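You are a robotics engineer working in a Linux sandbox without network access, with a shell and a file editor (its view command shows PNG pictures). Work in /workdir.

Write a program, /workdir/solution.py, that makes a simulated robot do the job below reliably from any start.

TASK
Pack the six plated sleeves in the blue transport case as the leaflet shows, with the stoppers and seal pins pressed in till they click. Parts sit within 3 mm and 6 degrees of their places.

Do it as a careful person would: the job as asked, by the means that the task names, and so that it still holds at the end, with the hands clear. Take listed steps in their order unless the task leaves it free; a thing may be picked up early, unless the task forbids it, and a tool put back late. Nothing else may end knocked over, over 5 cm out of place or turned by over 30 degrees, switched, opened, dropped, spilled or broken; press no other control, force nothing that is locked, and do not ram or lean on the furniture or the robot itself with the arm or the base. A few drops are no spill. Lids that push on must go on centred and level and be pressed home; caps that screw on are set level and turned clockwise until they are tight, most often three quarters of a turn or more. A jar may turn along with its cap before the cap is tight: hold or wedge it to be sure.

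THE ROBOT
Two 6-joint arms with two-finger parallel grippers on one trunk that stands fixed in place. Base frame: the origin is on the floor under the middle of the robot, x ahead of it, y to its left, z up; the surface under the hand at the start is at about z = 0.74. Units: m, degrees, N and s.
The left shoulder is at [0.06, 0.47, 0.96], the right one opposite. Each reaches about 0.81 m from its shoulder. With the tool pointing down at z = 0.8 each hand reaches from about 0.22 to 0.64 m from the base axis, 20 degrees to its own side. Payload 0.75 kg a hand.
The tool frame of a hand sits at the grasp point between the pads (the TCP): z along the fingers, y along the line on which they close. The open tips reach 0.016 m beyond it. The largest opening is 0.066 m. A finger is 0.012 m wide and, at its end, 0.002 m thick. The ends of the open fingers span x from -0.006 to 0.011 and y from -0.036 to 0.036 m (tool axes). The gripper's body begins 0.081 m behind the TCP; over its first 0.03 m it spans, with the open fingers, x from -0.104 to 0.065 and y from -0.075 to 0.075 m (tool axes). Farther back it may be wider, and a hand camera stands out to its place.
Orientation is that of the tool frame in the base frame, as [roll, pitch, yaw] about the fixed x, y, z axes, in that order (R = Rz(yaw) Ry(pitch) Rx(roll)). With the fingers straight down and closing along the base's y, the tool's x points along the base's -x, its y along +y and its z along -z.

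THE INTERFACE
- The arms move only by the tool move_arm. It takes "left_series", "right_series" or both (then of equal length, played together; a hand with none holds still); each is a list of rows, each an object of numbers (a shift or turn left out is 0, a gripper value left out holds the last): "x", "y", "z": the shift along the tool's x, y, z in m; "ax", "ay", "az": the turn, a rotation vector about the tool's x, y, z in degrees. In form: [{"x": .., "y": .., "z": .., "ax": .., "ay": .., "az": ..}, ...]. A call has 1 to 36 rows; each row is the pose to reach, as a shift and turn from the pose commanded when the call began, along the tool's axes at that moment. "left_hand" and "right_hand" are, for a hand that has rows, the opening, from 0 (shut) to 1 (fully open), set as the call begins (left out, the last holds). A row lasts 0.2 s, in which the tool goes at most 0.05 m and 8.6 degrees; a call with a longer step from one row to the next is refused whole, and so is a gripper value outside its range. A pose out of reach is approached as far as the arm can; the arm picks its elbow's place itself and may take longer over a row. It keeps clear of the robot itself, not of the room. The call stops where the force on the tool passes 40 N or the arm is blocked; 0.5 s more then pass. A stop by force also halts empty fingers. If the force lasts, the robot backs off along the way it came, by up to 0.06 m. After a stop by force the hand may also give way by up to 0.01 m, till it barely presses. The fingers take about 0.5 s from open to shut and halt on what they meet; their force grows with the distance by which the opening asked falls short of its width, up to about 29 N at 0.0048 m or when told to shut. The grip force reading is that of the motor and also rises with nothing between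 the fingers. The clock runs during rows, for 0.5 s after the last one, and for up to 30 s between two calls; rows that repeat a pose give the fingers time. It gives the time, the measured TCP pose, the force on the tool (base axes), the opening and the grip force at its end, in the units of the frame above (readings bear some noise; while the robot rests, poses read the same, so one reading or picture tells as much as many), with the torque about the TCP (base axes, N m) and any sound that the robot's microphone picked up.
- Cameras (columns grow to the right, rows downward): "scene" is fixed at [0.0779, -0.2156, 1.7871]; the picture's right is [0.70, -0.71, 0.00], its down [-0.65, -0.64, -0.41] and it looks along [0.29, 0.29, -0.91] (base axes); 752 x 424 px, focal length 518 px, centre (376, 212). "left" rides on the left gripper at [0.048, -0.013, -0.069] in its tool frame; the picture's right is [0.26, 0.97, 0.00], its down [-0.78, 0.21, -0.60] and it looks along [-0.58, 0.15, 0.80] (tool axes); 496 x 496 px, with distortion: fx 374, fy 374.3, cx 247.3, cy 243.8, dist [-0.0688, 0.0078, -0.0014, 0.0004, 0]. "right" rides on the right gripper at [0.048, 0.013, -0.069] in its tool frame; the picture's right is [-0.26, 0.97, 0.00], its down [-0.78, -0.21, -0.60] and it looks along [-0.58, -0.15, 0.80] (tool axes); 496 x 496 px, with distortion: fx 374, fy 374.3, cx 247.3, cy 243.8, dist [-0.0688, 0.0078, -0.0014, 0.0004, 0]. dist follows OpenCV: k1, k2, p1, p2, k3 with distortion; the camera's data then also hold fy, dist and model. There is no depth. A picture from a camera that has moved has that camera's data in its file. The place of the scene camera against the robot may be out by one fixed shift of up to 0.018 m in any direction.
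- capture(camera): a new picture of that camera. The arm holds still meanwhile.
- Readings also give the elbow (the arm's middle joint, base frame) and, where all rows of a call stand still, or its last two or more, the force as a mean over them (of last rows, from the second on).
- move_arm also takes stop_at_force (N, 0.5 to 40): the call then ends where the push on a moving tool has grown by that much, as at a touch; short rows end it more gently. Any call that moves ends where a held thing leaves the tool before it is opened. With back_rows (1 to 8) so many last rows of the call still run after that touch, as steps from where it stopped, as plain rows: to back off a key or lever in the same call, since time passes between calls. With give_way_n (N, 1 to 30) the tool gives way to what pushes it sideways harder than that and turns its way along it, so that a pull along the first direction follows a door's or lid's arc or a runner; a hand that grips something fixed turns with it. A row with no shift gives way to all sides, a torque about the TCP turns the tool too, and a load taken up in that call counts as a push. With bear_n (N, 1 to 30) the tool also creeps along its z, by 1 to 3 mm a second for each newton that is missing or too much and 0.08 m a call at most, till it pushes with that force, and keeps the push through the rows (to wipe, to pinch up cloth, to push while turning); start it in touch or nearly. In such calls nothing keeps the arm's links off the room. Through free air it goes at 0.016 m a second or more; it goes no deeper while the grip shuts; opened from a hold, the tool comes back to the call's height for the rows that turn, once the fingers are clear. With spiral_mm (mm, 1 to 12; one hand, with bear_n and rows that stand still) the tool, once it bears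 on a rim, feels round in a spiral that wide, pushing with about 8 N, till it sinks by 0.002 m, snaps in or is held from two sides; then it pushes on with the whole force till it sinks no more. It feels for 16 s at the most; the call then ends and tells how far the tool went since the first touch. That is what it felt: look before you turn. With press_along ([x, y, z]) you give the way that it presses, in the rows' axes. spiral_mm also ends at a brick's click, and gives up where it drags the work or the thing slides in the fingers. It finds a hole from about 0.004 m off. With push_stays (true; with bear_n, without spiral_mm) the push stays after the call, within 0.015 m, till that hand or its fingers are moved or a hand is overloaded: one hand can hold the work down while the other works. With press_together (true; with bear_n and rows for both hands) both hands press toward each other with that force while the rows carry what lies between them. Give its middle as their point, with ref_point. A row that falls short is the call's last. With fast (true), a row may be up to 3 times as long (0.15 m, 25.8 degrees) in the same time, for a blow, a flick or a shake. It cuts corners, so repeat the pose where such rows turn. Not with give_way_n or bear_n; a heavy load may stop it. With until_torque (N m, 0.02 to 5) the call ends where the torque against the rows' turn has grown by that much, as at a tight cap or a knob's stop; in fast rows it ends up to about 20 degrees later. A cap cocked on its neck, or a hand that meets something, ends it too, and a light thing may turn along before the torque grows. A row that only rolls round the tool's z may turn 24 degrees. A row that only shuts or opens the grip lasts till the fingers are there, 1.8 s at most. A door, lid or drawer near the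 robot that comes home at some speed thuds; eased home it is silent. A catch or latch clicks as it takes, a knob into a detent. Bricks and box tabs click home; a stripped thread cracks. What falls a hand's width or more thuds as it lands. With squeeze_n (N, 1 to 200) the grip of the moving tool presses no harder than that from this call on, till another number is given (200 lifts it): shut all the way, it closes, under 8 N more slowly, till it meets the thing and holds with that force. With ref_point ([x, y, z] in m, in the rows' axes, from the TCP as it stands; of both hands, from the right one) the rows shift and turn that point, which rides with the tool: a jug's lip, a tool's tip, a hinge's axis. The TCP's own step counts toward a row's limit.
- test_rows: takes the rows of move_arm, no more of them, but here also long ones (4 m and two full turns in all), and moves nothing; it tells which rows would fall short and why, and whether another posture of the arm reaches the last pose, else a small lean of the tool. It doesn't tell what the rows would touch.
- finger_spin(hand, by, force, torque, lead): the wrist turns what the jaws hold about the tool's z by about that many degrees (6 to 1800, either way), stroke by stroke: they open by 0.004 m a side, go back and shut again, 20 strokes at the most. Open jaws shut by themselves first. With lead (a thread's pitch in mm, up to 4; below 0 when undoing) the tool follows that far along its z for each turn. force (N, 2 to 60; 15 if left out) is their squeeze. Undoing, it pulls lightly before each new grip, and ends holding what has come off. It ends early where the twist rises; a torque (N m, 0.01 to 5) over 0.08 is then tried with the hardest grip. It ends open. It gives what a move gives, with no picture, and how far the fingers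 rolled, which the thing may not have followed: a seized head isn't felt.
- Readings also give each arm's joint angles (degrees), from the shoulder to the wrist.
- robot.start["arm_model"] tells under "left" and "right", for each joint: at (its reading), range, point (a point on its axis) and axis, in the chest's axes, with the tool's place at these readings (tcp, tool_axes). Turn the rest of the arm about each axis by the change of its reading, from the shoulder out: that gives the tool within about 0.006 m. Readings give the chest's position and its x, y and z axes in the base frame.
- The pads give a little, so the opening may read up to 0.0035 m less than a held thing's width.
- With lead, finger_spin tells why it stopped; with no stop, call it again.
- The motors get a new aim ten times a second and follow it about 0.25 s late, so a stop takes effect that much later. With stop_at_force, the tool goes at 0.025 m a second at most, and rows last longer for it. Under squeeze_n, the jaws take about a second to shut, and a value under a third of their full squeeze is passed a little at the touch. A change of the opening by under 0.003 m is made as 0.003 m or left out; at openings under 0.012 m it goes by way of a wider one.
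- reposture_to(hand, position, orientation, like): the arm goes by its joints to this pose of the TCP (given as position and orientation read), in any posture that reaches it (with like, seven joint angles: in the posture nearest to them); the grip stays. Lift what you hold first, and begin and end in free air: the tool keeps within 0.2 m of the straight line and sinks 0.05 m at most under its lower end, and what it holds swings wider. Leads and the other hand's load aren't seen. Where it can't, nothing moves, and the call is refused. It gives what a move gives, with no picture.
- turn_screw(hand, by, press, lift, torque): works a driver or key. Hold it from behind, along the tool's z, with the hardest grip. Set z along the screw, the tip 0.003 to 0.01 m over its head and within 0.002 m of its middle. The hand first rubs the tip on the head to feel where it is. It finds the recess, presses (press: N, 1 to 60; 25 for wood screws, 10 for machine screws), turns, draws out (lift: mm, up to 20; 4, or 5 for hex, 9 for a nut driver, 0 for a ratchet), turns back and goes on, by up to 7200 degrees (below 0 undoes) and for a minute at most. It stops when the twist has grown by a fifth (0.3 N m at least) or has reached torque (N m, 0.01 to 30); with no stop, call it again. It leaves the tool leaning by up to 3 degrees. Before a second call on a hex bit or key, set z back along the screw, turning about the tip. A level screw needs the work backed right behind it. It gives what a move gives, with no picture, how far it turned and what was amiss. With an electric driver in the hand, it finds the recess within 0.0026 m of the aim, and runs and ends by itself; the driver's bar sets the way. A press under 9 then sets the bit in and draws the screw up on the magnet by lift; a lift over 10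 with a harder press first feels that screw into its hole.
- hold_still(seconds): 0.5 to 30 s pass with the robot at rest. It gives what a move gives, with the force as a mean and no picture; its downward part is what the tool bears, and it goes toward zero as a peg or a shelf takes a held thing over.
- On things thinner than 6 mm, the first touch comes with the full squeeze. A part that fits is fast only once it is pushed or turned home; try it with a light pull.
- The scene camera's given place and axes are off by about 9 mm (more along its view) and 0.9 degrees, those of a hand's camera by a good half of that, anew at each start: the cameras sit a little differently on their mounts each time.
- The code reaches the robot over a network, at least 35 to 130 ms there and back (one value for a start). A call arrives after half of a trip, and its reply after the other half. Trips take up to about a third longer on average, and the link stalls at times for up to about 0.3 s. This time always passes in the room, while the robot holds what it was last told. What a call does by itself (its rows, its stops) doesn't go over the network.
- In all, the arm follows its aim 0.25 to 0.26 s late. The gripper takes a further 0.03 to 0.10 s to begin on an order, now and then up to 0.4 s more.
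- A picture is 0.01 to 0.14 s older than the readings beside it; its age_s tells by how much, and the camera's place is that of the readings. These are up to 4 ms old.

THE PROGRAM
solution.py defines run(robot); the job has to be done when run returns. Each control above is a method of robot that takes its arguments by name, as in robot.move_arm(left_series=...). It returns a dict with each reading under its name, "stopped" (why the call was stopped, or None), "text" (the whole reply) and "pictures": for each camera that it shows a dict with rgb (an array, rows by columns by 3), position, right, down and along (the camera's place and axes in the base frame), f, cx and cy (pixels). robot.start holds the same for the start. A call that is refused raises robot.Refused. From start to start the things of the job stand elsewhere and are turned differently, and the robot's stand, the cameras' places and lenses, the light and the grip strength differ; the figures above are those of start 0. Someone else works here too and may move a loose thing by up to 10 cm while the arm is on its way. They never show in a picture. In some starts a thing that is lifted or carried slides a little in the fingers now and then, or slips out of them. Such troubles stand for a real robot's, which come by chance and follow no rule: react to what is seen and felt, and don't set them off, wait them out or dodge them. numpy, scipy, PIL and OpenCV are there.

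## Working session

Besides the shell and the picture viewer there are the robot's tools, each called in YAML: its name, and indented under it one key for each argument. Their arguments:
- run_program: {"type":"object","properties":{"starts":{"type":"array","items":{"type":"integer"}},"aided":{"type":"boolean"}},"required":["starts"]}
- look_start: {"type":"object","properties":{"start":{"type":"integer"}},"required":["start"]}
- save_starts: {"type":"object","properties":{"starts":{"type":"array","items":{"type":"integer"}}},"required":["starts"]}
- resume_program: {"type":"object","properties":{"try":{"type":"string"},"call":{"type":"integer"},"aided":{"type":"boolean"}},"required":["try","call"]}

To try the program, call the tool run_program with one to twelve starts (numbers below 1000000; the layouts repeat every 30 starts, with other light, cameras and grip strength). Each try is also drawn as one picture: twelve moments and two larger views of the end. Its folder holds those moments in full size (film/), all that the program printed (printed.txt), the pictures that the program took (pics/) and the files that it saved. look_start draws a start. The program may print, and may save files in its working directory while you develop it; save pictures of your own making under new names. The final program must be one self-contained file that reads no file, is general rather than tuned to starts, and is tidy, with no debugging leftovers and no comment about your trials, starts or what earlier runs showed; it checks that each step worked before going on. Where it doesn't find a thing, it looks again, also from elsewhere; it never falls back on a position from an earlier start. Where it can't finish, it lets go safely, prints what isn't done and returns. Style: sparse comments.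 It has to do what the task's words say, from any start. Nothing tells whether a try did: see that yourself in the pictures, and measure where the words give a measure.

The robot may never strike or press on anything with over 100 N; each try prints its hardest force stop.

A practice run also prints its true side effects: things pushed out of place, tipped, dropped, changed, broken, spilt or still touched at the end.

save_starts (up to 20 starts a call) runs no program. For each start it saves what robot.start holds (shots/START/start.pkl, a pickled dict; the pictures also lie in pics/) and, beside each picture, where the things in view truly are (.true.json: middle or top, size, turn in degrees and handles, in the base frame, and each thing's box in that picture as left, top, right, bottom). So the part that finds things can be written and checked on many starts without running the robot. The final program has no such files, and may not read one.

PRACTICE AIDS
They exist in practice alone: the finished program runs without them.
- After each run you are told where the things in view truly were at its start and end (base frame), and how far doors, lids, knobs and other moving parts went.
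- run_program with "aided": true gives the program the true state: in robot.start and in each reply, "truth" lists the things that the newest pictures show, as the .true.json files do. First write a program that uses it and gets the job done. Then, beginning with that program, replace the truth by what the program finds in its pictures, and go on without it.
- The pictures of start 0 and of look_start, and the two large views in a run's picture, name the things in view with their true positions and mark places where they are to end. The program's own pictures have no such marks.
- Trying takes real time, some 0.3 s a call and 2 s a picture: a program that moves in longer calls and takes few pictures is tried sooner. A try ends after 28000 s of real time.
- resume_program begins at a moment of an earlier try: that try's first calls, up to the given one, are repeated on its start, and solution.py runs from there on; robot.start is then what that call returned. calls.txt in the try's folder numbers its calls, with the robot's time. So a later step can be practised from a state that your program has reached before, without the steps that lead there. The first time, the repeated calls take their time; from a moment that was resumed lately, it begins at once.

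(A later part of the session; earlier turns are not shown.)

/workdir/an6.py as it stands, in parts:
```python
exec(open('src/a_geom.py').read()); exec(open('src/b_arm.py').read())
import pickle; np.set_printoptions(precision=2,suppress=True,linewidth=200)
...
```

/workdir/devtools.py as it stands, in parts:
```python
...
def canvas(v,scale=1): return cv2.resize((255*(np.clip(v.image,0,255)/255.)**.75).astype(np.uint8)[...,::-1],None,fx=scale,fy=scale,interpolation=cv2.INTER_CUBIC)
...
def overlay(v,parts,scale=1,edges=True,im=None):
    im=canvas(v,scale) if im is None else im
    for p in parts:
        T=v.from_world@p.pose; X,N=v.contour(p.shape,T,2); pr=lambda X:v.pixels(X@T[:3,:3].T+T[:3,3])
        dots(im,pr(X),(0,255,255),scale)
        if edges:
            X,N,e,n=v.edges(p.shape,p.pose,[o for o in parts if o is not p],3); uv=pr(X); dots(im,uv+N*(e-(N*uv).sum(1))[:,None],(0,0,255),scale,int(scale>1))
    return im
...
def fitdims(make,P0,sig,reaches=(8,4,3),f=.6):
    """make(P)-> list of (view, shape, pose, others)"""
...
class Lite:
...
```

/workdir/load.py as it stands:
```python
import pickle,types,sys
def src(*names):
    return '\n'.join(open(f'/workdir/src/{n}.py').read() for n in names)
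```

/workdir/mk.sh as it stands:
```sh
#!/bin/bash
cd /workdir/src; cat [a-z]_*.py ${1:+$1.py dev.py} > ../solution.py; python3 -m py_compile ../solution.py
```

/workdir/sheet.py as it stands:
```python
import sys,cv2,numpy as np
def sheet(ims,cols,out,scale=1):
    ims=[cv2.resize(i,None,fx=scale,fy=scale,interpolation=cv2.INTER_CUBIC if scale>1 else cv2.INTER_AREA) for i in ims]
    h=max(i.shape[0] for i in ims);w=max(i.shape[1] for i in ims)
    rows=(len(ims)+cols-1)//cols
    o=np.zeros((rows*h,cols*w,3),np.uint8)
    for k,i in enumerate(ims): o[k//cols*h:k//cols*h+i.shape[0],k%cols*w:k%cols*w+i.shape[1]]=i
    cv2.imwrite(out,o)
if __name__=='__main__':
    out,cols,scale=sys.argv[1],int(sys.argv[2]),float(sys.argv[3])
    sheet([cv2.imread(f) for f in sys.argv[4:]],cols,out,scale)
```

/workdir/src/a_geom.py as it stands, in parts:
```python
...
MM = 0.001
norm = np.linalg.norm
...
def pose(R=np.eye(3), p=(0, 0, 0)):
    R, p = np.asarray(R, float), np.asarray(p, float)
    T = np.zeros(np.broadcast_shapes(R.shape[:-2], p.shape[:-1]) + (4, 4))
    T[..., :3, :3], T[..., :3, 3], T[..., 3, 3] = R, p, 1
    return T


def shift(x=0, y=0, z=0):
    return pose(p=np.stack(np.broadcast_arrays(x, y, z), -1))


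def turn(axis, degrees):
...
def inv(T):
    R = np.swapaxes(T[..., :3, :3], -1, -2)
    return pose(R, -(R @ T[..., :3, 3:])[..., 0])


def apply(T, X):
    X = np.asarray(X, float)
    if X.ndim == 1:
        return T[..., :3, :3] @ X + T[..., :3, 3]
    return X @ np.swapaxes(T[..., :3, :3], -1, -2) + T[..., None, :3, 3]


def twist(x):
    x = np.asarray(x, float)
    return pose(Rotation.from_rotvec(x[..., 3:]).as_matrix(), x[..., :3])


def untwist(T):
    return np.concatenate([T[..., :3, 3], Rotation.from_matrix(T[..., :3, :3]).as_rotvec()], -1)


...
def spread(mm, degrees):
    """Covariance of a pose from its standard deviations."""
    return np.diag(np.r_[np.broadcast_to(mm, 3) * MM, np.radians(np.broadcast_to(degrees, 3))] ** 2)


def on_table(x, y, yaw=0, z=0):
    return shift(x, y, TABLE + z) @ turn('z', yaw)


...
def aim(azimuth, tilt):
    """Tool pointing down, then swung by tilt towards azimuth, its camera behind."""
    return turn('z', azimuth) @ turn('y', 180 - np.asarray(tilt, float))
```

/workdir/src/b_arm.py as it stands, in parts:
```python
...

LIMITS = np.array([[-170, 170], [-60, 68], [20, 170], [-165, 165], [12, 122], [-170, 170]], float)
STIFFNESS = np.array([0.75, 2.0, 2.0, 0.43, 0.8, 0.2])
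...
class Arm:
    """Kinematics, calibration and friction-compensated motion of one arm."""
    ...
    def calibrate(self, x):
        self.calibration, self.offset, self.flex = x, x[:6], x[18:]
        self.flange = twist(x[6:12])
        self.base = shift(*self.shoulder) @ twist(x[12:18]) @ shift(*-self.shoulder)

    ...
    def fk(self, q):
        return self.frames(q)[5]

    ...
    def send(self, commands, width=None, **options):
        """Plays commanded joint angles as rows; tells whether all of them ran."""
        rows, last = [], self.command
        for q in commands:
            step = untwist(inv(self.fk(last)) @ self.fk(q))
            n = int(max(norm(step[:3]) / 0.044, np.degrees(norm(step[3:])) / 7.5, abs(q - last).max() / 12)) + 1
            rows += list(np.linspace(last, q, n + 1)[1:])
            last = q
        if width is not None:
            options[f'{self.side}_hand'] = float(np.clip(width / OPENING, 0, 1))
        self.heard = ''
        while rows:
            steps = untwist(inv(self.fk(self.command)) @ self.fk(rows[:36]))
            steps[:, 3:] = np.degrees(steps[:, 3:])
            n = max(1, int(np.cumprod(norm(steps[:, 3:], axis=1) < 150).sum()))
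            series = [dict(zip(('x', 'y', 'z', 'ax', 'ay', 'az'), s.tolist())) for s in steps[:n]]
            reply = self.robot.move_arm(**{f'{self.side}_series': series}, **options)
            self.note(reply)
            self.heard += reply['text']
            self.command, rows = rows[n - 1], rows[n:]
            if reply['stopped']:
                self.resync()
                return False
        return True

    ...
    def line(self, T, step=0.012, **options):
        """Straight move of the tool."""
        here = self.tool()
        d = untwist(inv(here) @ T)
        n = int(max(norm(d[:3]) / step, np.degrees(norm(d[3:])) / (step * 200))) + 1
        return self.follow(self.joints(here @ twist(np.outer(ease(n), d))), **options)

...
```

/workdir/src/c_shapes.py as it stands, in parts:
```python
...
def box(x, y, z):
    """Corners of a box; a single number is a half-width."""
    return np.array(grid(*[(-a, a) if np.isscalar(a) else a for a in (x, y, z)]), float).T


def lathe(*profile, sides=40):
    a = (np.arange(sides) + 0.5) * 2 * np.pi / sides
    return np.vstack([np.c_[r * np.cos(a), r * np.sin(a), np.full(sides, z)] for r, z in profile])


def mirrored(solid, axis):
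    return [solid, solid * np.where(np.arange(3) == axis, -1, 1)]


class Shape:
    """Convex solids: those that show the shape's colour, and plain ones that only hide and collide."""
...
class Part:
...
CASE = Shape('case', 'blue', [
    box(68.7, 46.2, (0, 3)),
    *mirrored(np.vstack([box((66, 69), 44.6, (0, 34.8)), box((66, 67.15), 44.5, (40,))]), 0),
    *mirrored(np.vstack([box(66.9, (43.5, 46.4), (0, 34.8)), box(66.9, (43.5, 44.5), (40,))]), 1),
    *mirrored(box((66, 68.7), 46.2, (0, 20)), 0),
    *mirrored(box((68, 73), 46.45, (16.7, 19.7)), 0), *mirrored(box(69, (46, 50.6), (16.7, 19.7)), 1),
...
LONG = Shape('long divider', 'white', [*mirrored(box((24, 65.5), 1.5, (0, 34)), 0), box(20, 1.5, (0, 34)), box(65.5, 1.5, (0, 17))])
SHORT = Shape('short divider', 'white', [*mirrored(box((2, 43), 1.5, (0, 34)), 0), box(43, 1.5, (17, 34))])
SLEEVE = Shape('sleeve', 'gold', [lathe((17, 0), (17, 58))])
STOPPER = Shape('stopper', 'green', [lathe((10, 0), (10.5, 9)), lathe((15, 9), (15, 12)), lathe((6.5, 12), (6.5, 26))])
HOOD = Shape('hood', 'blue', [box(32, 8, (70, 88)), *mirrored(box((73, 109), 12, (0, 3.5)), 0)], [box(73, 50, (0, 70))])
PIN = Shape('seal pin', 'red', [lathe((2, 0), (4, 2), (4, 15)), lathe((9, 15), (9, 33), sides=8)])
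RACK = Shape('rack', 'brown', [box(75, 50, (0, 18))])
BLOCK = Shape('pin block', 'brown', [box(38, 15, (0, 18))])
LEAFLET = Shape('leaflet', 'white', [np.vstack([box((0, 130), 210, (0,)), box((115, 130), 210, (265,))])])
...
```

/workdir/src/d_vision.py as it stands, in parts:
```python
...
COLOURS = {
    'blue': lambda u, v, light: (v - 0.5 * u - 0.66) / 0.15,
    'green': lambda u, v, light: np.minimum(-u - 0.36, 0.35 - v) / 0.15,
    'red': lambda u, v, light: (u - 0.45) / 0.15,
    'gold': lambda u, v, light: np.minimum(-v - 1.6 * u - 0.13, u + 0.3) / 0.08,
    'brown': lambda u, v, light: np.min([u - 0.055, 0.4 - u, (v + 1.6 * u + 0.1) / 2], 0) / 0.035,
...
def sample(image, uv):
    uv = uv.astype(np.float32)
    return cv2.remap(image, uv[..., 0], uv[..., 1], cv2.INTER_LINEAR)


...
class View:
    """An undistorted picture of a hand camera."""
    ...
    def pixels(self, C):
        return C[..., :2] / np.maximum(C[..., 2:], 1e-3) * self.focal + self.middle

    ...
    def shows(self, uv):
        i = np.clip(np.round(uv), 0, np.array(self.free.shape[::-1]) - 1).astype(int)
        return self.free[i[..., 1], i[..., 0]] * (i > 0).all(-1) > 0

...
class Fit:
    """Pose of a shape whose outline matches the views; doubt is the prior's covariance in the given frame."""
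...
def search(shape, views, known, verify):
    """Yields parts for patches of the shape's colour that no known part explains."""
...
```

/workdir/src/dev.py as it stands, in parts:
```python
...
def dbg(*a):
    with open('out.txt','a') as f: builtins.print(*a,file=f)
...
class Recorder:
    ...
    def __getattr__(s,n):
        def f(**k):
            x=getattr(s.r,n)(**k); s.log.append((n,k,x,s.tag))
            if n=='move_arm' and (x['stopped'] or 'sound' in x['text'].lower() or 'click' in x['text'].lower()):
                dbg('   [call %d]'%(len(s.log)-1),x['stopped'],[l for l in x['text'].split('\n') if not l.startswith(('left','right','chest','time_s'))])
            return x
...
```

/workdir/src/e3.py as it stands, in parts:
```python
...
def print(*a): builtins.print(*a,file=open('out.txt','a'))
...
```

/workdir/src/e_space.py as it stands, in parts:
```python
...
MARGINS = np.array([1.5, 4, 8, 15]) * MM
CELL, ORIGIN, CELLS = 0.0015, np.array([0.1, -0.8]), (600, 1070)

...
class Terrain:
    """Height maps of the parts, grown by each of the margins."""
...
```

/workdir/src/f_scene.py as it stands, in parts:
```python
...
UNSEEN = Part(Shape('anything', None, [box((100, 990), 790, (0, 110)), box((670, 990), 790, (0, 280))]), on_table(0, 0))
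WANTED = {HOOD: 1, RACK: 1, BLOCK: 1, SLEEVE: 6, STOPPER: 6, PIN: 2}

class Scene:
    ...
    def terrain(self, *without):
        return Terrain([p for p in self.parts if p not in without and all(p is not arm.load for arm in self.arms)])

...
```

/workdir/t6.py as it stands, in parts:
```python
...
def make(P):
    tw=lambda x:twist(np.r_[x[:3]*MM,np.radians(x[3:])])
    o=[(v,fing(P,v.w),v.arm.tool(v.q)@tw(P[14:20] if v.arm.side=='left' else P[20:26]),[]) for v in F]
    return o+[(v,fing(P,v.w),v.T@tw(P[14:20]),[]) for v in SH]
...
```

```bash
cd /workdir && cat > t9.py <<'E'
from devtools import *
exec(src('a_geom','b_arm'))
L=pickle.load(open('runs/011_start7/log.pkl','rb'))
A=Arm(types.SimpleNamespace(start=L[0][2]),'right')
for n,k,x,t in L[-9:]:
    if n=='move_arm':
        s='left' if 'left_series' in k else 'right'; print(t,s,len(k[s+'_series']),x[s+'_joint angles'],x[s+'_position'],x['time_s'],[l for l in x['text'].split('\n') if not l.startswith(('left','right','chest','time_s'))])
print(set(l[:60] for n,k,x,t in L[1:] for l in x.get('text','').split('\n') if not l.startswith(('left','right','chest','time_s'))))
print(L[-1][2].keys(), L[-2][2].keys())
E
python3 t9.py; tail -5 runs/011_start7/calls.txt | cut -c1-200
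```

```text
pin block left 33 [57.3, 23.0, 0.0, 114.9, -10.9, 24.4, 24.4] [0.3083, 0.1122, 0.8011] 663.5 []
pin block left 35 [49.7, 24.2, 0.0, 136.9, 154.3, 26.2, -79.6] [0.2946, 0.1342, 0.7817] 671.1 []
pin block left 36 [54.3, 9.8, 0.0, 136.5, 54.9, 16.5, -88.9] [0.2293, 0.1542, 0.8185] 678.2 []
pin block left 34 [54.3, 9.8, 0.0, 136.5, 54.9, 16.5, -88.9] [0.2294, 0.154, 0.8186] 678.9 []
pin block left 27 [54.3, 9.8, 0.0, 136.5, 54.9, 16.6, -88.9] [0.2295, 0.1539, 0.8186] 679.7 []
{'taken'}
dict_keys(['stopped', 'text', 'taken', 'pictures']) dict_keys(['stopped', 'text', 'time_s', 'left_position', 'left_orientation', 'left_ft_force', 'left_moment', 'left_grip_width', 'left_grasp_force', 'left_joint angles', 'left_elbow', 'left hand out of reach, approached as far as the arm can', 'right_position', 'right_orientation', 'right_ft_force', 'right_moment', 'right_grip_width', 'right_grasp_force', 'right_joint angles', 'right_elbow', "left joints allow a turn about the tool's z of", 'chest position', 'chest axes', 'pictures'])
215 671.2 s capture
216 678.2 s move_arm
217 678.9 s move_arm
218 679.7 s move_arm
219 679.7 s capture
```

```bash
cd /workdir && cat >> t9.py <<'E'
print('--')
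for i,(n,k,x,t) in enumerate(L):
    for key in x:
        if 'reach' in key or 'short' in key:
            s=key.split()[0]; print(i,key,x[key],x[s+'_joint angles'],x[s+'_position'],x[s+'_orientation'])
print(L[-2][2]['text'])
i=len(L)-6
for i in range(len(L)-7,len(L)-1):
    n,k,x,t=L[i]
    if n=='move_arm': print(i,np.array([[r[c] for c in('x','y','z','ax','ay','az')] for r in k['left_series']])[[0,1,-1]]*[1e3,1e3,1e3,1,1,1])
E
python3 t9.py | sed -n '/^--/,$p'
```

```text
--
216 left hand out of reach, approached as far as the arm can row 32 (row 32: the arm would meet the robot's body; short by 0.004 m and 5.0 degrees) [54.3, 9.8, 0.0, 136.5, 54.9, 16.5, -88.9] [0.2293, 0.1542, 0.8185] [176.1, 27.1, 86.8]
217 left hand out of reach, approached as far as the arm can row 1 (row 1: the arm would meet the robot's body; short by 0.003 m and 4.0 degrees) [54.3, 9.8, 0.0, 136.5, 54.9, 16.5, -88.9] [0.2294, 0.154, 0.8186] [176.1, 27.1, 86.7]
218 left hand out of reach, approached as far as the arm can row 1 (row 1: the arm would meet the robot's body; short by 0.004 m and 4.0 degrees) [54.3, 9.8, 0.0, 136.5, 54.9, 16.6, -88.9] [0.2295, 0.1539, 0.8186] [176.1, 27.2, 86.7]
time_s: 679.7
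left_position: [0.2295, 0.1539, 0.8186]
left_orientation: [176.1, 27.2, 86.7]
left_ft_force: [-2.9, 4.2, 1.1]
left_moment: [-0.03, -0.05, 0.14]
left_grip_width: 0.066
left_grasp_force: 0.0
left_joint angles: [54.3, 9.8, 0.0, 136.5, 54.9, 16.6, -88.9]
left_elbow: [0.1239, 0.3809, 1.2458]
left hand out of reach, approached as far as the arm can: row 1 (row 1: the arm would meet the robot's body; short by 0.004 m and 4.0 degrees)
right_position: [0.3047, -0.4489, 1.0002]
right_orientation: [179.8, -0.4, -173.5]
right_ft_force: [1.1, 0.8, -0.1]
right_moment: [0.01, -0.02, -0.02]
right_grip_width: 0.066
right_grasp_force: 0.1
right_joint angles: [4.9, -19.9, 0.0, 121.9, 0.1, 78.4, -1.7]
right_elbow: [0.0141, -0.474, 1.262]
left joints allow a turn about the tool's z of: [80.0, -260.0]
chest position: [-0.0001, -0.0001, 0.9601]
chest axes: [[1.0, 0.0, 0.0], [0.0, 1.0, 0.0], [0.0, 0.0, 1.0]]
214 [[  5.24   0.99   1.31   0.62   0.94  -0.4 ]
 [  3.55  -3.04  -7.27   2.28   0.55  -1.77]
 [ 25.21   6.15   7.26  27.99 -10.29 -65.85]]
216 [[ -0.17  -8.95 -15.99  -0.74  -0.21  -0.11]
 [ -1.14 -18.83 -26.21  -0.77  -0.42  -0.05]
 [ 52.36  17.8  -60.97  -1.15  29.74 132.71]]
217 [[  2.06  -1.44   0.23   0.31   0.78   4.29]
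 [  4.03  -2.54   0.32   0.59   1.55   8.58]
 [ 43.87  36.85 -13.33  19.85  27.99 144.12]]
218 [[ 2.37 -2.04 -0.29  0.84  0.57  4.23]
 [ 4.84 -3.94 -0.57  1.69  1.11  8.45]
 [48.13 14.55 45.99 20.55  8.29 86.64]]
```

```bash
cd /workdir && cat > src/e9.py <<'E'
def main(robot):
    A=Arm(robot,'left'); B=Arm(robot,'right')
    B.line(shift(.3,-.47,1.0)@aim(0,0),.04)
    def test(path):
        rows=untwist(inv(A.fk(A.command))@np.array(path)); rows[:,3:]=np.degrees(rows[:,3:])
        r=robot.test_rows(left_series=[dict(zip(('x','y','z','ax','ay','az'),s.tolist())) for s in rows]); return r
    first=True
    for az,tilt in((0,0),(-90,0),(-150,0),(-90,40),(0,40)):
        A.line(shift(.4,.2,.95)@aim(az,0),.04)
        for z in(.76,.85,1.0):
            out=[]
            for y in(-.05,.1,.2,.3,.47):
                xs=np.arange(.38,.05,-.01)
                r=test([shift(.38,max(y,.05),z)@aim(az,tilt)]+[shift(x,y,z)@aim(az,tilt) for x in xs])
                if first: dbg(r); first=False
                import re
                m=re.search(r'row (\d+): ([^;]*)',r['text'])
                out.append('%.2f %s'%(xs[max(int(m[1])-2,0)],m[2][-22:]) if m else 'ok')
            dbg(az,tilt,z,out)
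E
./mk.sh e9
```

```text
(no output)
```

run_program:
  starts: [7]

```text
start 7: the program ran to its end; ended at 25 s after 81 calls; force stops 0; side effects: none; picture: runs/012_start7/film.png
truly, at the start (base frame, m): transport case middle [0.498, 0.08, 0.76], turned 85.0 degrees; long divider middle [0.618, 0.357, 0.765], turned -97.0 degrees; short divider middle [0.548, 0.366, 0.765], turned -97.0 degrees; short divider middle [0.583, 0.361, 0.765], turned -97.0 degrees; plated sleeve middle [0.411, 0.287, 0.769], turned -82.0 degrees; plated sleeve middle [0.603, 0.22, 0.769], turned 131.0 degrees; plated sleeve middle [0.303, 0.322, 0.769], turned 169.0 degrees; plated sleeve middle [0.333, 0.257, 0.769], turned -135.0 degrees; plated sleeve middle [0.476, 0.346, 0.769], turned -146.0 degrees; plated sleeve middle [0.629, 0.492, 0.769], turned 75.0 degrees; clear hood middle [0.615, -0.213, 0.784], turned -52.0 degrees; green stopper middle [0.347, -0.021, 0.753], turned -166.0 degrees; green stopper middle [0.431, -0.248, 0.753], turned -1.0 degrees; green stopper middle [0.462, -0.067, 0.753], turned 79.0 degrees; green stopper middle [0.423, -0.169, 0.753], turned 120.0 degrees; green stopper middle [0.599, 0.084, 0.753], turned 23.0 degrees
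truly, at the end (base frame, m): transport case middle [0.498, 0.08, 0.76], turned 85.0 degrees; long divider middle [0.618, 0.357, 0.765], turned -97.0 degrees; short divider middle [0.548, 0.366, 0.765], turned -97.0 degrees; short divider middle [0.583, 0.361, 0.765], turned -97.0 degrees; plated sleeve middle [0.411, 0.287, 0.769], turned -82.0 degrees; plated sleeve middle [0.603, 0.22, 0.769], turned 131.0 degrees; plated sleeve middle [0.303, 0.322, 0.769], turned 169.0 degrees; plated sleeve middle [0.333, 0.257, 0.769], turned -135.0 degrees; plated sleeve middle [0.476, 0.346, 0.769], turned -146.0 degrees; plated sleeve middle [0.629, 0.492, 0.769], turned 75.0 degrees; clear hood middle [0.615, -0.213, 0.784], turned -52.0 degrees; green stopper middle [0.599, 0.084, 0.753], turned 23.0 degrees; green stopper middle [0.342, 0.043, 0.753], turned 0.0 degrees; seal pin middle [0.407, 0.234, 0.749], turned -179.0 degrees; pin block middle [0.35, 0.13, 0.75], turned -90.0 degrees; divider rack middle [0.583, 0.361, 0.749], turned -97.0 degrees
```

```bash
cd /workdir && cut -c1-700 runs/012_start7/out.txt
```

```text
{'stopped': None, 'text': 'left hand would fall short: row 2, 3, 4, 18, 19, 20, 21, 22, 23, 24, 25, 26, 27, 28, 29, 30, 31, 32, 33, 34 (row 2: joint 2 at its end (1 is at the shoulder); short by 0.015 m and 0.0 degrees; no clear posture reaches the last pose from here)', 'left hand would fall short': 'row 2, 3, 4, 18, 19, 20, 21, 22, 23, 24, 25, 26, 27, 28, 29, 30, 31, 32, 33, 34 (row 2: joint 2 at its end (1 is at the shoulder); short by 0.015 m and 0.0 degrees; no clear posture reaches the last pose from here)', 'pictures': {}}
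0 0 0.76 ['0.38 (1 is at the shoulder)', "0.22  meet the robot's body", "0.22  meet the robot's body", "0.22  meet the robot's body", "0.23  meet the robot's body"]
0 0 0.85 ['0.38 (1 is at the shoulder)', "0.13  meet the robot's body", "0.14  meet the robot's body", "0.18  meet the robot's body", "0.18  meet the robot's body"]
0 0 1.0 ['0.38 the arm is stretched', 'ok', 'ok', 'ok', "0.07  meet the robot's body"]
-90 0 0.76 ['0.38 (1 is at the shoulder)', "0.24  meet the robot's body", "0.24  meet the robot's body", "0.24  meet the robot's body", "0.24  meet the robot's body"]
-90 0 0.85 ['0.38 (1 is at the shoulder)', "0.14  meet the robot's body", "0.14  meet the robot's body", "0.20  meet the robot's body", "0.21  meet the robot's body"]
-90 0 1.0 ['0.38 the arm is stretched', 'ok', 'ok', 'ok', "0.10  meet the robot's body"]
-150 0 0.76 ['0.38 (1 is at the shoulder)', "0.22  meet the robot's body", "0.22  meet the robot's body", "0.22  meet the robot's body", "0.26  meet the robot's body"]
-150 0 0.85 ['0.38 (1 is at the shoulder)', "0.10  meet the robot's body", "0.14  meet the robot's body", "0.19  meet the robot's body", "0.20  meet the robot's body"]
-150 0 1.0 ['0.38 the arm is stretched', 'ok', 'ok', 'ok', "0.08  meet the robot's body"]
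-90 40 0.76 ["0.24  meet the robot's body", "0.24  meet the robot's body", "0.24  meet the robot's body", "0.24  meet the robot's body", "0.24  meet the robot's body"]
-90 40 0.85 ["0.20  meet the robot's body", "0.20  meet the robot's body", "0.20  meet the robot's body", "0.20  meet the robot's body", "0.22  meet the robot's body"]
-90 40 1.0 ['ok', 'ok', 'ok', 'ok', "0.14  meet the robot's body"]
0 40 0.76 ["0.27  meet the robot's body", "0.27  meet the robot's body", "0.27  meet the robot's body", "0.27  meet the robot's body", '0.38 (1 is at the shoulder)']
0 40 0.85 ["0.16  meet the robot's body", "0.16  meet the robot's body", "0.16  meet the robot's body", "0.17  meet the robot's body", '0.38 pose from this posture']
0 40 1.0 ['ok', 'ok', 'ok', 'ok', '0.09 (1 is at the shoulder)']
```

```bash
cd /workdir && python3 - <<'E'
s=open('src/b_arm.py').read()
s=s.replace("[20, 170], [-165, 165], [12, 122]","[20, 160], [-105, 105], [14, 122]")
s=s.replace("""        rows, last = [], self.command
        for q in commands:
            step = untwist(inv(self.fk(last)) @ self.fk(q))
            n = int(max(norm(step[:3]) / 0.044, np.degrees(norm(step[3:])) / 7.5, abs(q - last).max() / 12)) + 1
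""","""        rows, last = [], self.command
        for q in commands:
            fine = self.fk(np.linspace(last, q, 9))
            step = 8 * norm(untwist(inv(fine[:-1]) @ fine[1:]).reshape(8, 2, 3), axis=2).max(0)
            n = int(max(step[0] / 0.046, np.degrees(step[1]) / 8, abs(q - last).max() / 12)) + 1
""")
s=s.replace("            if reply['stopped']:\n","            if reply['stopped'] or 'out of reach' in reply['text']:\n")
open('src/b_arm.py','w').write(s)
s=open('src/f_scene.py').read()
s=s.replace("WANTED =","""STAND = Part(Shape('stand', None, [box((0, 205), 790, (0, 85)), *mirrored(box((0, 140), (300, 640), (0, 125)), 1),
                                   *mirrored(box((0, 125), (405, 535), (0, 260)), 1)]), on_table(0, 0))
WANTED =""")
s=s.replace("return Terrain([p for p in self.parts if","return Terrain([STAND] + [p for p in self.parts if")
open('src/f_scene.py','w').write(s)
s=open('src/e_space.py').read()
s=s.replace("np.array([0.1, -0.8]), (600, 1070)","np.array([0.0, -0.8]), (660, 1070)")
open('src/e_space.py','w').write(s)
s=open('src/dev.py').read()
s=s.replace("(x['stopped'] or","(x['stopped'] or 'out of reach' in x['text'] or").replace("if not l.startswith(('left','right','chest','time_s'))","if 'reach' in l or not l.startswith(('left','right','chest','time_s'))")
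open('src/dev.py','w').write(s)
E
./mk.sh e8
```

```text
(no output)
```

run_program:
  starts: [13]

```text
start 13: the program ran to its end; ended at 652 s after 219 calls; force stops 0; side effects: none; picture: runs/013_start13/film.png
truly, at the start (base frame, m): transport case middle [0.531, 0.008, 0.76], turned -169.0 degrees; long divider middle [0.586, 0.297, 0.765], turned -89.0 degrees; short divider middle [0.516, 0.296, 0.765], turned -89.0 degrees; short divider middle [0.551, 0.296, 0.765], turned -89.0 degrees; plated sleeve middle [0.318, 0.184, 0.769], turned 45.0 degrees; plated sleeve middle [0.29, 0.005, 0.769], turned 175.0 degrees; plated sleeve middle [0.679, 0.285, 0.769], turned 80.0 degrees; plated sleeve middle [0.369, -0.071, 0.769], turned 121.0 degrees; plated sleeve middle [0.437, 0.352, 0.769], turned -96.0 degrees; plated sleeve middle [0.442, 0.196, 0.769], turned 102.0 degrees; clear hood middle [0.534, -0.199, 0.784], turned -50.0 degrees; green stopper middle [0.302, -0.087, 0.753], turned 17.0 degrees; green stopper middle [0.314, -0.178, 0.753], turned -2.0 degrees; green stopper middle [0.576, -0.394, 0.753], turned -155.0 degrees; green stopper middle [0.266, -0.178, 0.753], turned -179.0 degrees; green stopper middle [0.415, -0.378, 0.753], turned 156.0 degrees
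truly, at the end (base frame, m): transport case middle [0.531, 0.008, 0.76], turned -169.0 degrees; long divider middle [0.586, 0.297, 0.765], turned -89.0 degrees; short divider middle [0.516, 0.296, 0.765], turned -89.0 degrees; short divider middle [0.551, 0.296, 0.765], turned -89.0 degrees; plated sleeve middle [0.318, 0.184, 0.769], turned 45.0 degrees; plated sleeve middle [0.29, 0.005, 0.769], turned 175.0 degrees; plated sleeve middle [0.679, 0.285, 0.769], turned 80.0 degrees; plated sleeve middle [0.369, -0.071, 0.769], turned 121.0 degrees; clear hood middle [0.534, -0.199, 0.784], turned -50.0 degrees; green stopper middle [0.302, -0.087, 0.753], turned 17.0 degrees; green stopper middle [0.314, -0.178, 0.753], turned -2.0 degrees; green stopper middle [0.576, -0.394, 0.753], turned -155.0 degrees; green stopper middle [0.266, -0.178, 0.753], turned -179.0 degrees; green stopper middle [0.415, -0.378, 0.753], turned 156.0 degrees; green stopper middle [0.314, -0.241, 0.753], turned -57.0 degrees; seal pin middle [0.51, 0.127, 0.749], turned 170.0 degrees
```

```bash
cd /workdir && cut -c1-300 runs/013_start13/out.txt
```

```text
left off [-0.47 -0.02  0.05  0.87  1.44 -1.73] flange [-0.51  0.93  0.39] [ 0.06  0.32 -0.03] base [-0.39  1.28 -0.02] [-0.01  0.01 -0.02] [-0.03  0.01 -0.18] mount [ 1.48 -1.48  6.94] [-0.42  0.98 -0.52] n 14
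right off [-0.54 -0.26  0.42  1.1   2.5  -4.49] flange [0.88 0.93 0.7 ] [-0.13  0.32 -0.09] base [ 0.39 -1.28  0.76] [ 0.02  0.03 -0.02] [ 0.03 -0.11 -0.27] mount [-1.3   0.28 -5.49] [-0.77  0.05  0.39] n 14
   case [524.2   8.5 760. ] 10.9 0.0
   leaflet [757.   33.1 872.5] 1.0 0.0
   hood [ 525.  -200.7  783.5] 129.0 0.2
   rack [544.8 296.8 749.3] 91.0 0.1
   pin block [342.1  33.5 749.8] 89.7 0.0
   sleeve [430.3 352.6 769.1] -10.3 0.0
   sleeve [672.8 285.1 769. ] -3.6 0.0
   sleeve [311.3 186.2 769.1] 7.0 0.0
   sleeve [360.8 -70.4 768.6] 4.5 0.0
   sleeve [435.1 196.6 769. ] 9.0 0.1
   sleeve [282.3   6.6 768.6] 11.9 0.0
   stopper [ 565.9 -395.9  753.1] 2.9 0.0
   stopper [293.9 -86.8 753.1] 4.9 0.0
   stopper [ 257.1 -177.2  752.9] 3.0 0.0
   stopper [ 305.7 -176.9  752.9] 2.9 0.0
   stopper [ 305.2 -240.4  752.9] -4.6 0.0
   stopper [ 405.5 -379.   752.9] 5.4 0.0
   seal pin [579.4 116.1 748.5] 103.2 90.0
   seal pin [503.1 127.7 748.6] 164.6 90.0
   long divider [580.2 297.1 765.6] -88.8 0.2
   short divider [544.9 296.8 765.8] -89.0 0.2
   short divider [509.9 296.3 765.9] -89.1 0.0
time 172.61470937728882
```

```bash
cd /workdir && cat > t10.py <<'E'
from devtools import *
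exec(src('a_geom','b_arm','c_shapes','d_vision'))
D='runs/013_start13/'; L=pickle.load(open(D+'log.pkl','rb')); ST=pickle.load(open(D+'state.pkl','rb'))
R=types.SimpleNamespace(start=L[0][2]); arms={}
for side,(c,m,w) in zip(('left','right'),ST['arms']):
    a=arms[side]=Arm(R,side); a.calibrate(c); a.mount=m; a.woods=w
SH={s.name:s for s in(CASE,LONG,SHORT,SLEEVE,STOPPER,HOOD,PIN,RACK,BLOCK,LEAFLET)}
parts=[Part(SH[n],T) for n,T in ST['parts']]
TO={}
for name,T,side,idx in ST['tours']:
    p=[p for p in parts if np.allclose(p.pose,T)][0]; vs=[View(arms[side],L[i][2]['pictures'][side]) for i in idx]
    f=Fit(p.shape,T,vs,[o for o in parts if o is not p],shift(*p.centre),spread((5,5,1),(1,1,10))); p.pose=f.pose; TO[name]=(p,vs)
def zoom(v,p,size,scale,show=None):
    c=v.pixels(apply(v.from_world,p.centre)); im=overlay(v,show or [p],scale,False); im=cv2.copyMakeBorder(im,size,size,size,size,0); x,y=(c*scale).astype(int)+size
    return im[y-size//2:y+size//2,x-size//2:x+size//2]
if __name__=='__main__':
    ims=[]
    for n,sc in(('seal pin',2.6),('stopper',2.6),('sleeve',1.8)):
        p,vs=TO[n]; vs=sorted(vs,key=lambda v:v.pose[2,3]); ims+=[zoom(v,p,380,sc) for v in vs[:3]+vs[-1:]]
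    sheet(ims,4,'v/a.png')
    ims=[]
    for n,sc in(('hood',1.3),('rack',1.4)):
        p,vs=TO[n]; vs=sorted(vs,key=lambda v:v.pose[2,3]); ims+=[zoom(v,p,510,sc,[o for o in parts if o is p or 'divider' in o.shape.name]) for v in vs[:2]+vs[-1:]]
    sheet(ims,3,'v/b.png')
E
python3 t10.py
```

```text
(no output)
```

View /workdir/v/a.png

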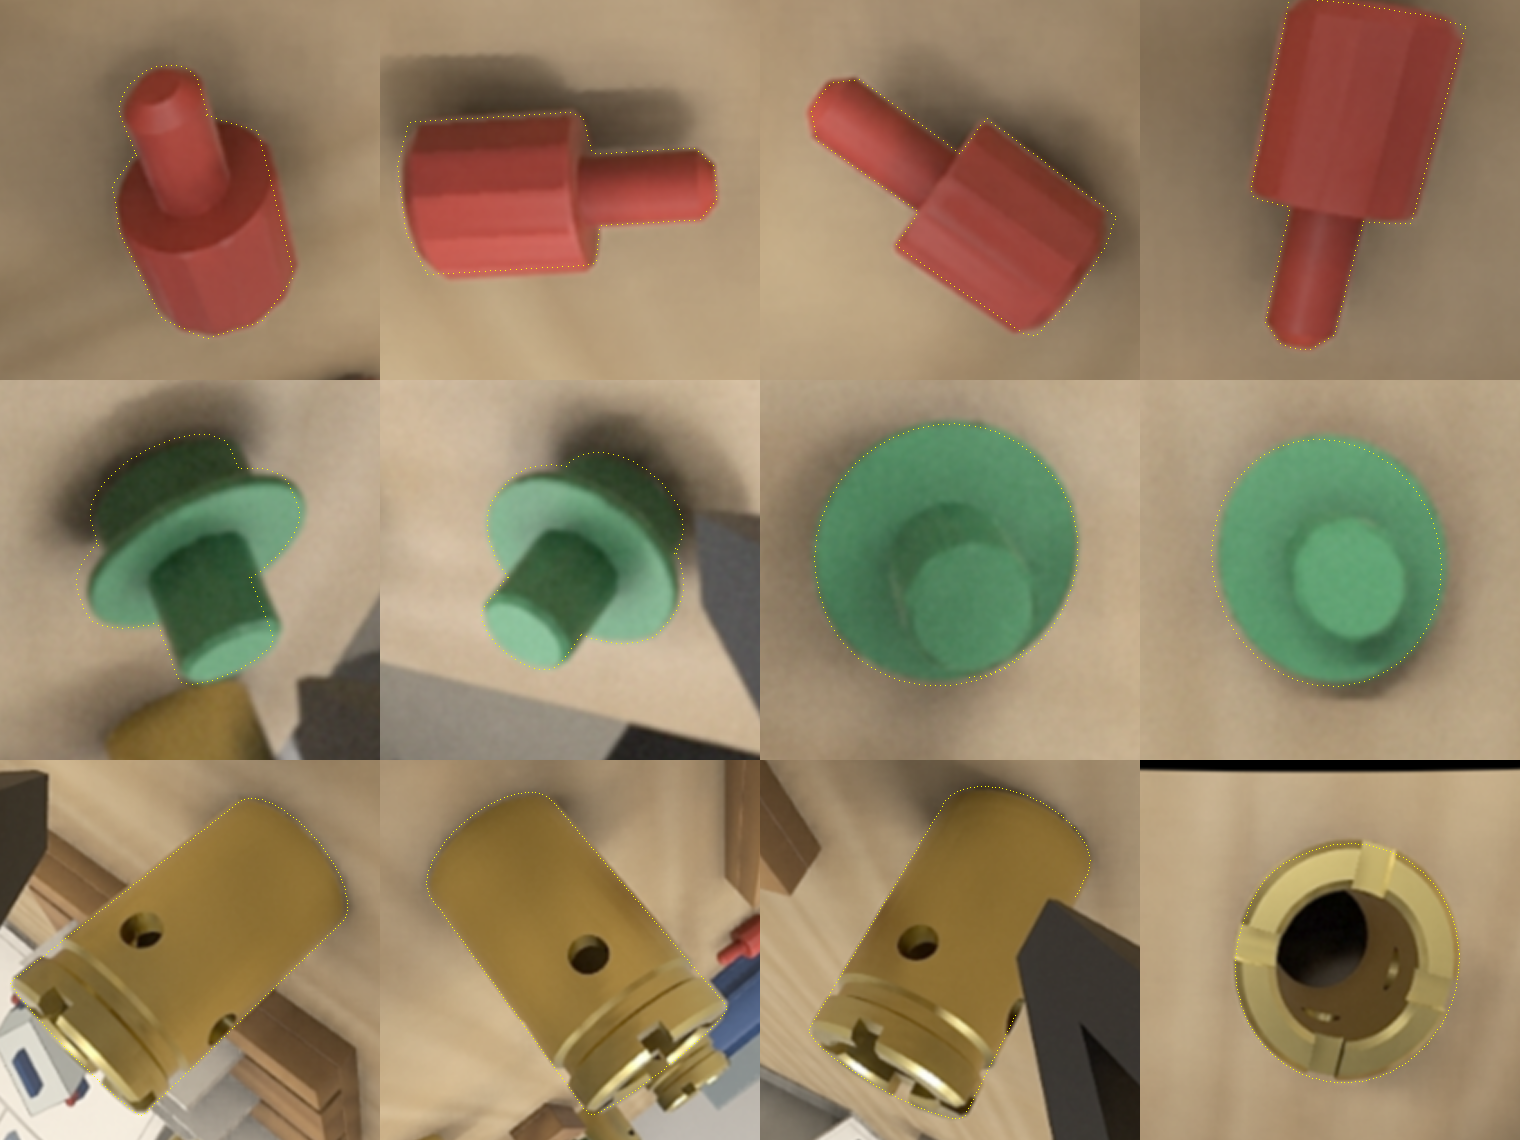

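View /workdir/v/b.png

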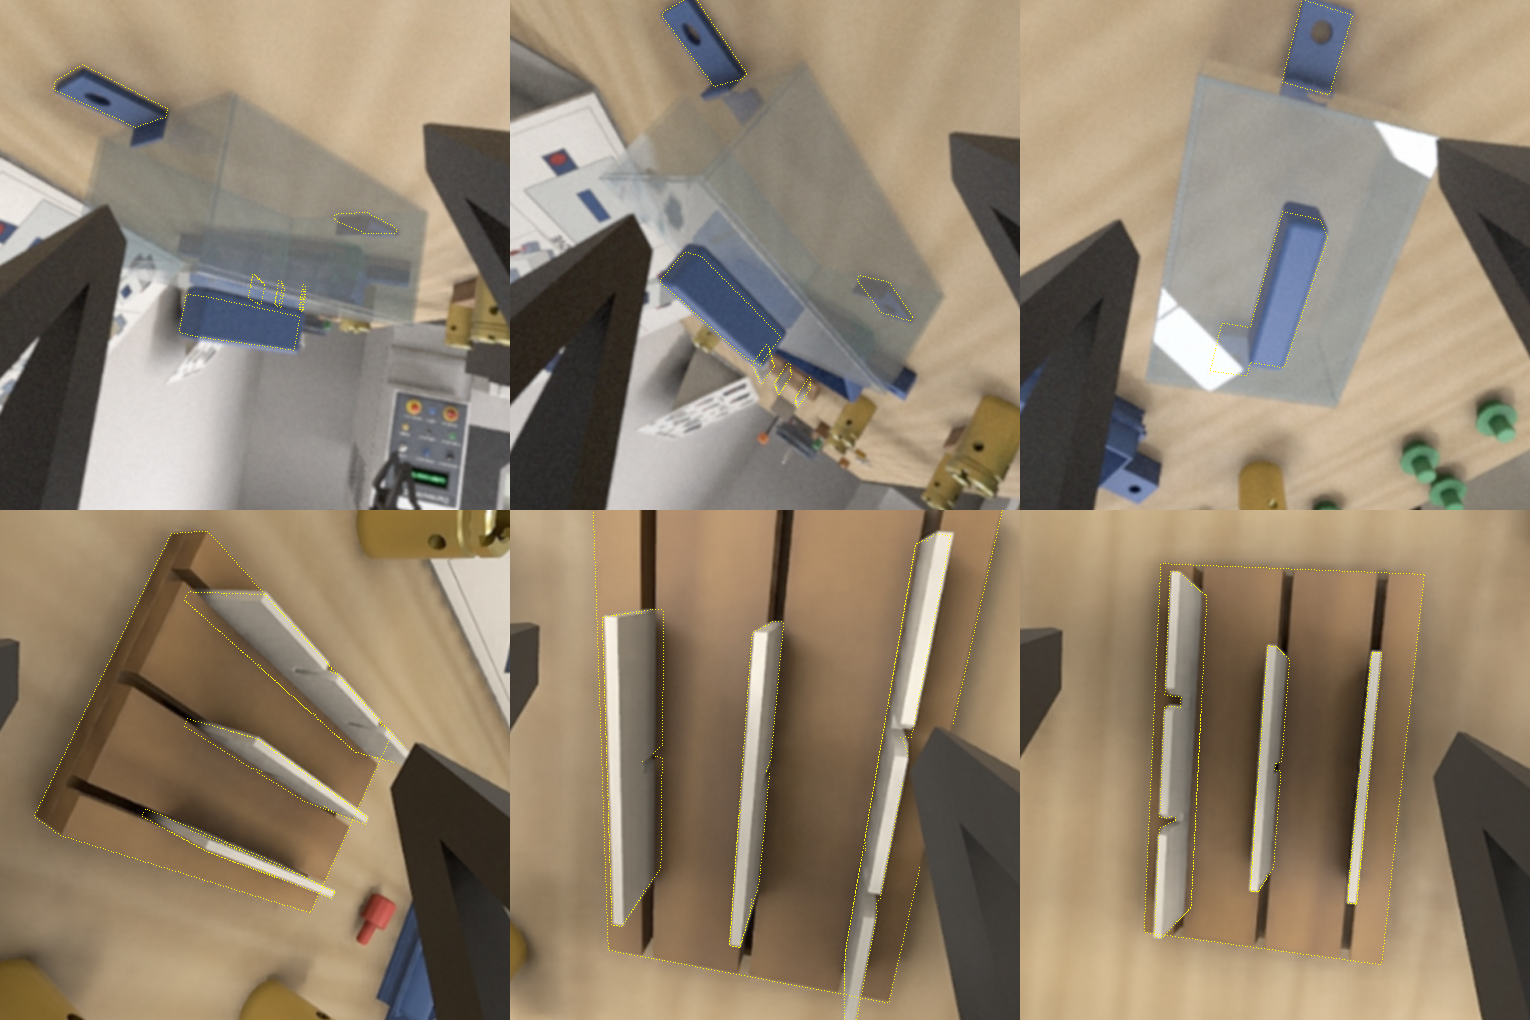

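```bash
cd /workdir && cat > t11.py <<'E'
exec(open('t10.py').read().split("if __name__")[0])
COLOURS['haze']=lambda u,v,l:(v-.09)/.05
def go(name,names,P0,make,colour,sig=1.5,reaches=(10,6,3,3),plain=None):
    p,vs=TO[name]; n=len(P0); oth=[o for o in parts if o is not p]
    def mk(P):
        s=Lite(make(*P[:n]),colour); T=shift(*p.centre)@twist(np.r_[P[n:n+3]*MM,0,0,np.radians(P[n+3])])@shift(*-p.centre)@p.pose
        if plain: s.planes=[None]*len(s.solids)+plain
        out=[]
        for k,v in enumerate(vs):
            e=P[n+4+2*k:n+6+2*k]*MM; out.append((v,s,shift(*(v.pose[:3,:2]@e))@T,oth))
        return out
    P=fitdims(mk,list(P0)+[0]*(4+2*len(vs)),[sig]*n+[1,1,.5,2]+[.3]*2*len(vs),reaches); print(name,dict(zip(names.split(),P[:n].round(2).tolist())),P[n:n+4]); return mk(P)
go('seal pin','tip tz r z1 R c top rr',[2.5,1.7,4,15,9,1,33,8],lambda tip,tz,r,z1,R,c,top,rr:[lathe((tip,0),(r,tz),(r,z1)),lathe((R,z1),(R,top-c),(rr,top),sides=12)],'red')
go('stopper','p0 pz p1 f0 f1 R k top',[10,2,10.5,10,12,15,6.5,26],lambda p0,pz,p1,f0,f1,R,k,top:[lathe((p0,0),(p1,pz),(p1,f0)),lathe((R,f0),(R,f1)),lathe((k,f1),(k,top-.7),(k-.7,top))],'green')
go('sleeve','R c0 c1 top',[17,.5,1,58],lambda R,c0,c1,top:[lathe((R-c0,0),(R,c0),(R,top-c1),(R-c1,top))],'gold')
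go('hood','hx hy h0 h1 tw t1 tz',[32,8,67,88,12,109,3],lambda hx,hy,h0,h1,tw,t1,tz:[box(hx,hy,(h0,h1)),*mirrored(box((73,t1),tw,(0,tz)),0),*mirrored(box((73,75),tw,(0,18)),0)],'blue',plain=[Shape('',0,[box(72,49,(0,65))]).planes[0]])
go('hood','x y z',[73,50,67],lambda x,y,z:[box(x,y,(0,z)),box(32,8,(60,88)),box(109,12,(0,3))],'haze')
go('rack','x y z',[75,50,18],lambda x,y,z:[box(x,y,(0,z))],'brown')
go('pin block','x y z',[38,15,18],lambda x,y,z:[box(x,y,(0,z))],'brown',3)
# ortho pictures
def ortho(v,T,xr,yr,z,s):
    x,y=np.meshgrid(np.arange(*xr,1/s),np.arange(*yr,1/s)); P=apply(v.from_world@T,np.c_[x.ravel(),y.ravel(),np.full(x.size,z)]*MM)
    im=sample(canvas(v),v.pixels(P).reshape(*x.shape,2))
    for a in range(int(np.ceil(xr[0]/5))*5,xr[1],5): cv2.line(im,(int((a-xr[0])*s),0),(int((a-xr[0])*s),8),(0,255,255)); cv2.putText(im,str(a),(int((a-xr[0])*s)-8,20),0,.3,(0,255,255))
    for a in range(int(np.ceil(yr[0]/5))*5,yr[1],5): cv2.line(im,(0,int((a-yr[0])*s)),(8,int((a-yr[0])*s)),(0,255,255)); cv2.putText(im,str(a),(10,int((a-yr[0])*s)+3),0,.3,(0,255,255))
    return im
def best(vs,P): return max(vs,key=lambda v:(v.pose[2,3]-P[2])/norm(v.pose[:3,3]-P)**1.5*v.shows(v.pixels(apply(v.from_world,P))))
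allv=[v for p,vs in TO.values() for v in vs]
ims=[]
p,vs=TO['sleeve']; ims.append(ortho(best(vs,p.centre),p.pose,(-22,22),(-22,22),58,8))
p,vs=TO['hood']; 
for sg in (0,180):
    T=p.pose@turn('z',sg); ims.append(ortho(max(vs,key=lambda v:v.pose[2,3]),T,(68,112),(-22,22),3,8))
p=parts[0]
for sg in(0,180):
    T=p.pose@turn('z',sg); v=best(allv,apply(T,[.097,0,.02])); T=Fit(CASE,T,[v],[o for o in parts if o is not p],T,spread(3,1)).pose; ims.append(ortho(v,T,(68,112),(-22,22),20,8))
p=[p for p in parts if p.shape is LONG][0]; v=max(TO['rack'][1],key=lambda v:v.pose[2,3]); T=Fit(LONG,p.pose,[v],[o for o in parts if o is not p],p.pose,spread(2,1)).pose
ims.append(np.vstack([ortho(v,T,(a,a+44),(-5,6),34,8) for a in(-70,-35,-9,26)]))
sheet(ims,3,'v/a.png')
E
python3 t11.py
```

```text
n 619 med px 0.1811509862588976
seal pin {'tip': 2.25, 'tz': 1.87, 'r': 3.91, 'z1': 15.21, 'R': 8.95, 'c': 1.69, 'top': 33.38, 'rr': 6.98} [ 0.1   0.03  0.22 -0.  ]
n 530 med px 0.23825604434225017
stopper {'p0': 9.76, 'pz': 1.94, 'p1': 10.29, 'f0': 10.14, 'f1': 11.14, 'R': 15.08, 'k': 6.69, 'top': 25.49} [ 0.03 -0.02  0.47 -0.08]
n 804 med px 0.36642104901390227
sleeve {'R': 17.09, 'c0': 0.75, 'c1': 0.59, 'top': 57.97} [-0.04  0.06  0.2  -0.04]
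n 851 med px 0.207530765291953
hood {'hx': 34.46, 'hy': 7.14, 'h0': 65.09, 'h1': 87.41, 'tw': 11.59, 't1': 109.72, 'tz': 3.52} [ 0.31 -0.32  0.54  0.25]
n 1129 med px 0.3936415596785284
hood {'x': 73.54, 'y': 50.47, 'z': 63.35} [ 0.47 -0.35  0.85  0.26]
n 1305 med px 0.1883536156465483
rack {'x': 75.28, 'y': 50.19, 'z': 17.92} [ 0.04 -0.21 -0.47  0.03]
n 1020 med px 0.25379883390156255
pin block {'x': 40.06, 'y': 15.02, 'z': 19.78} [ 0.15 -2.16 -1.69 -0.03]
```

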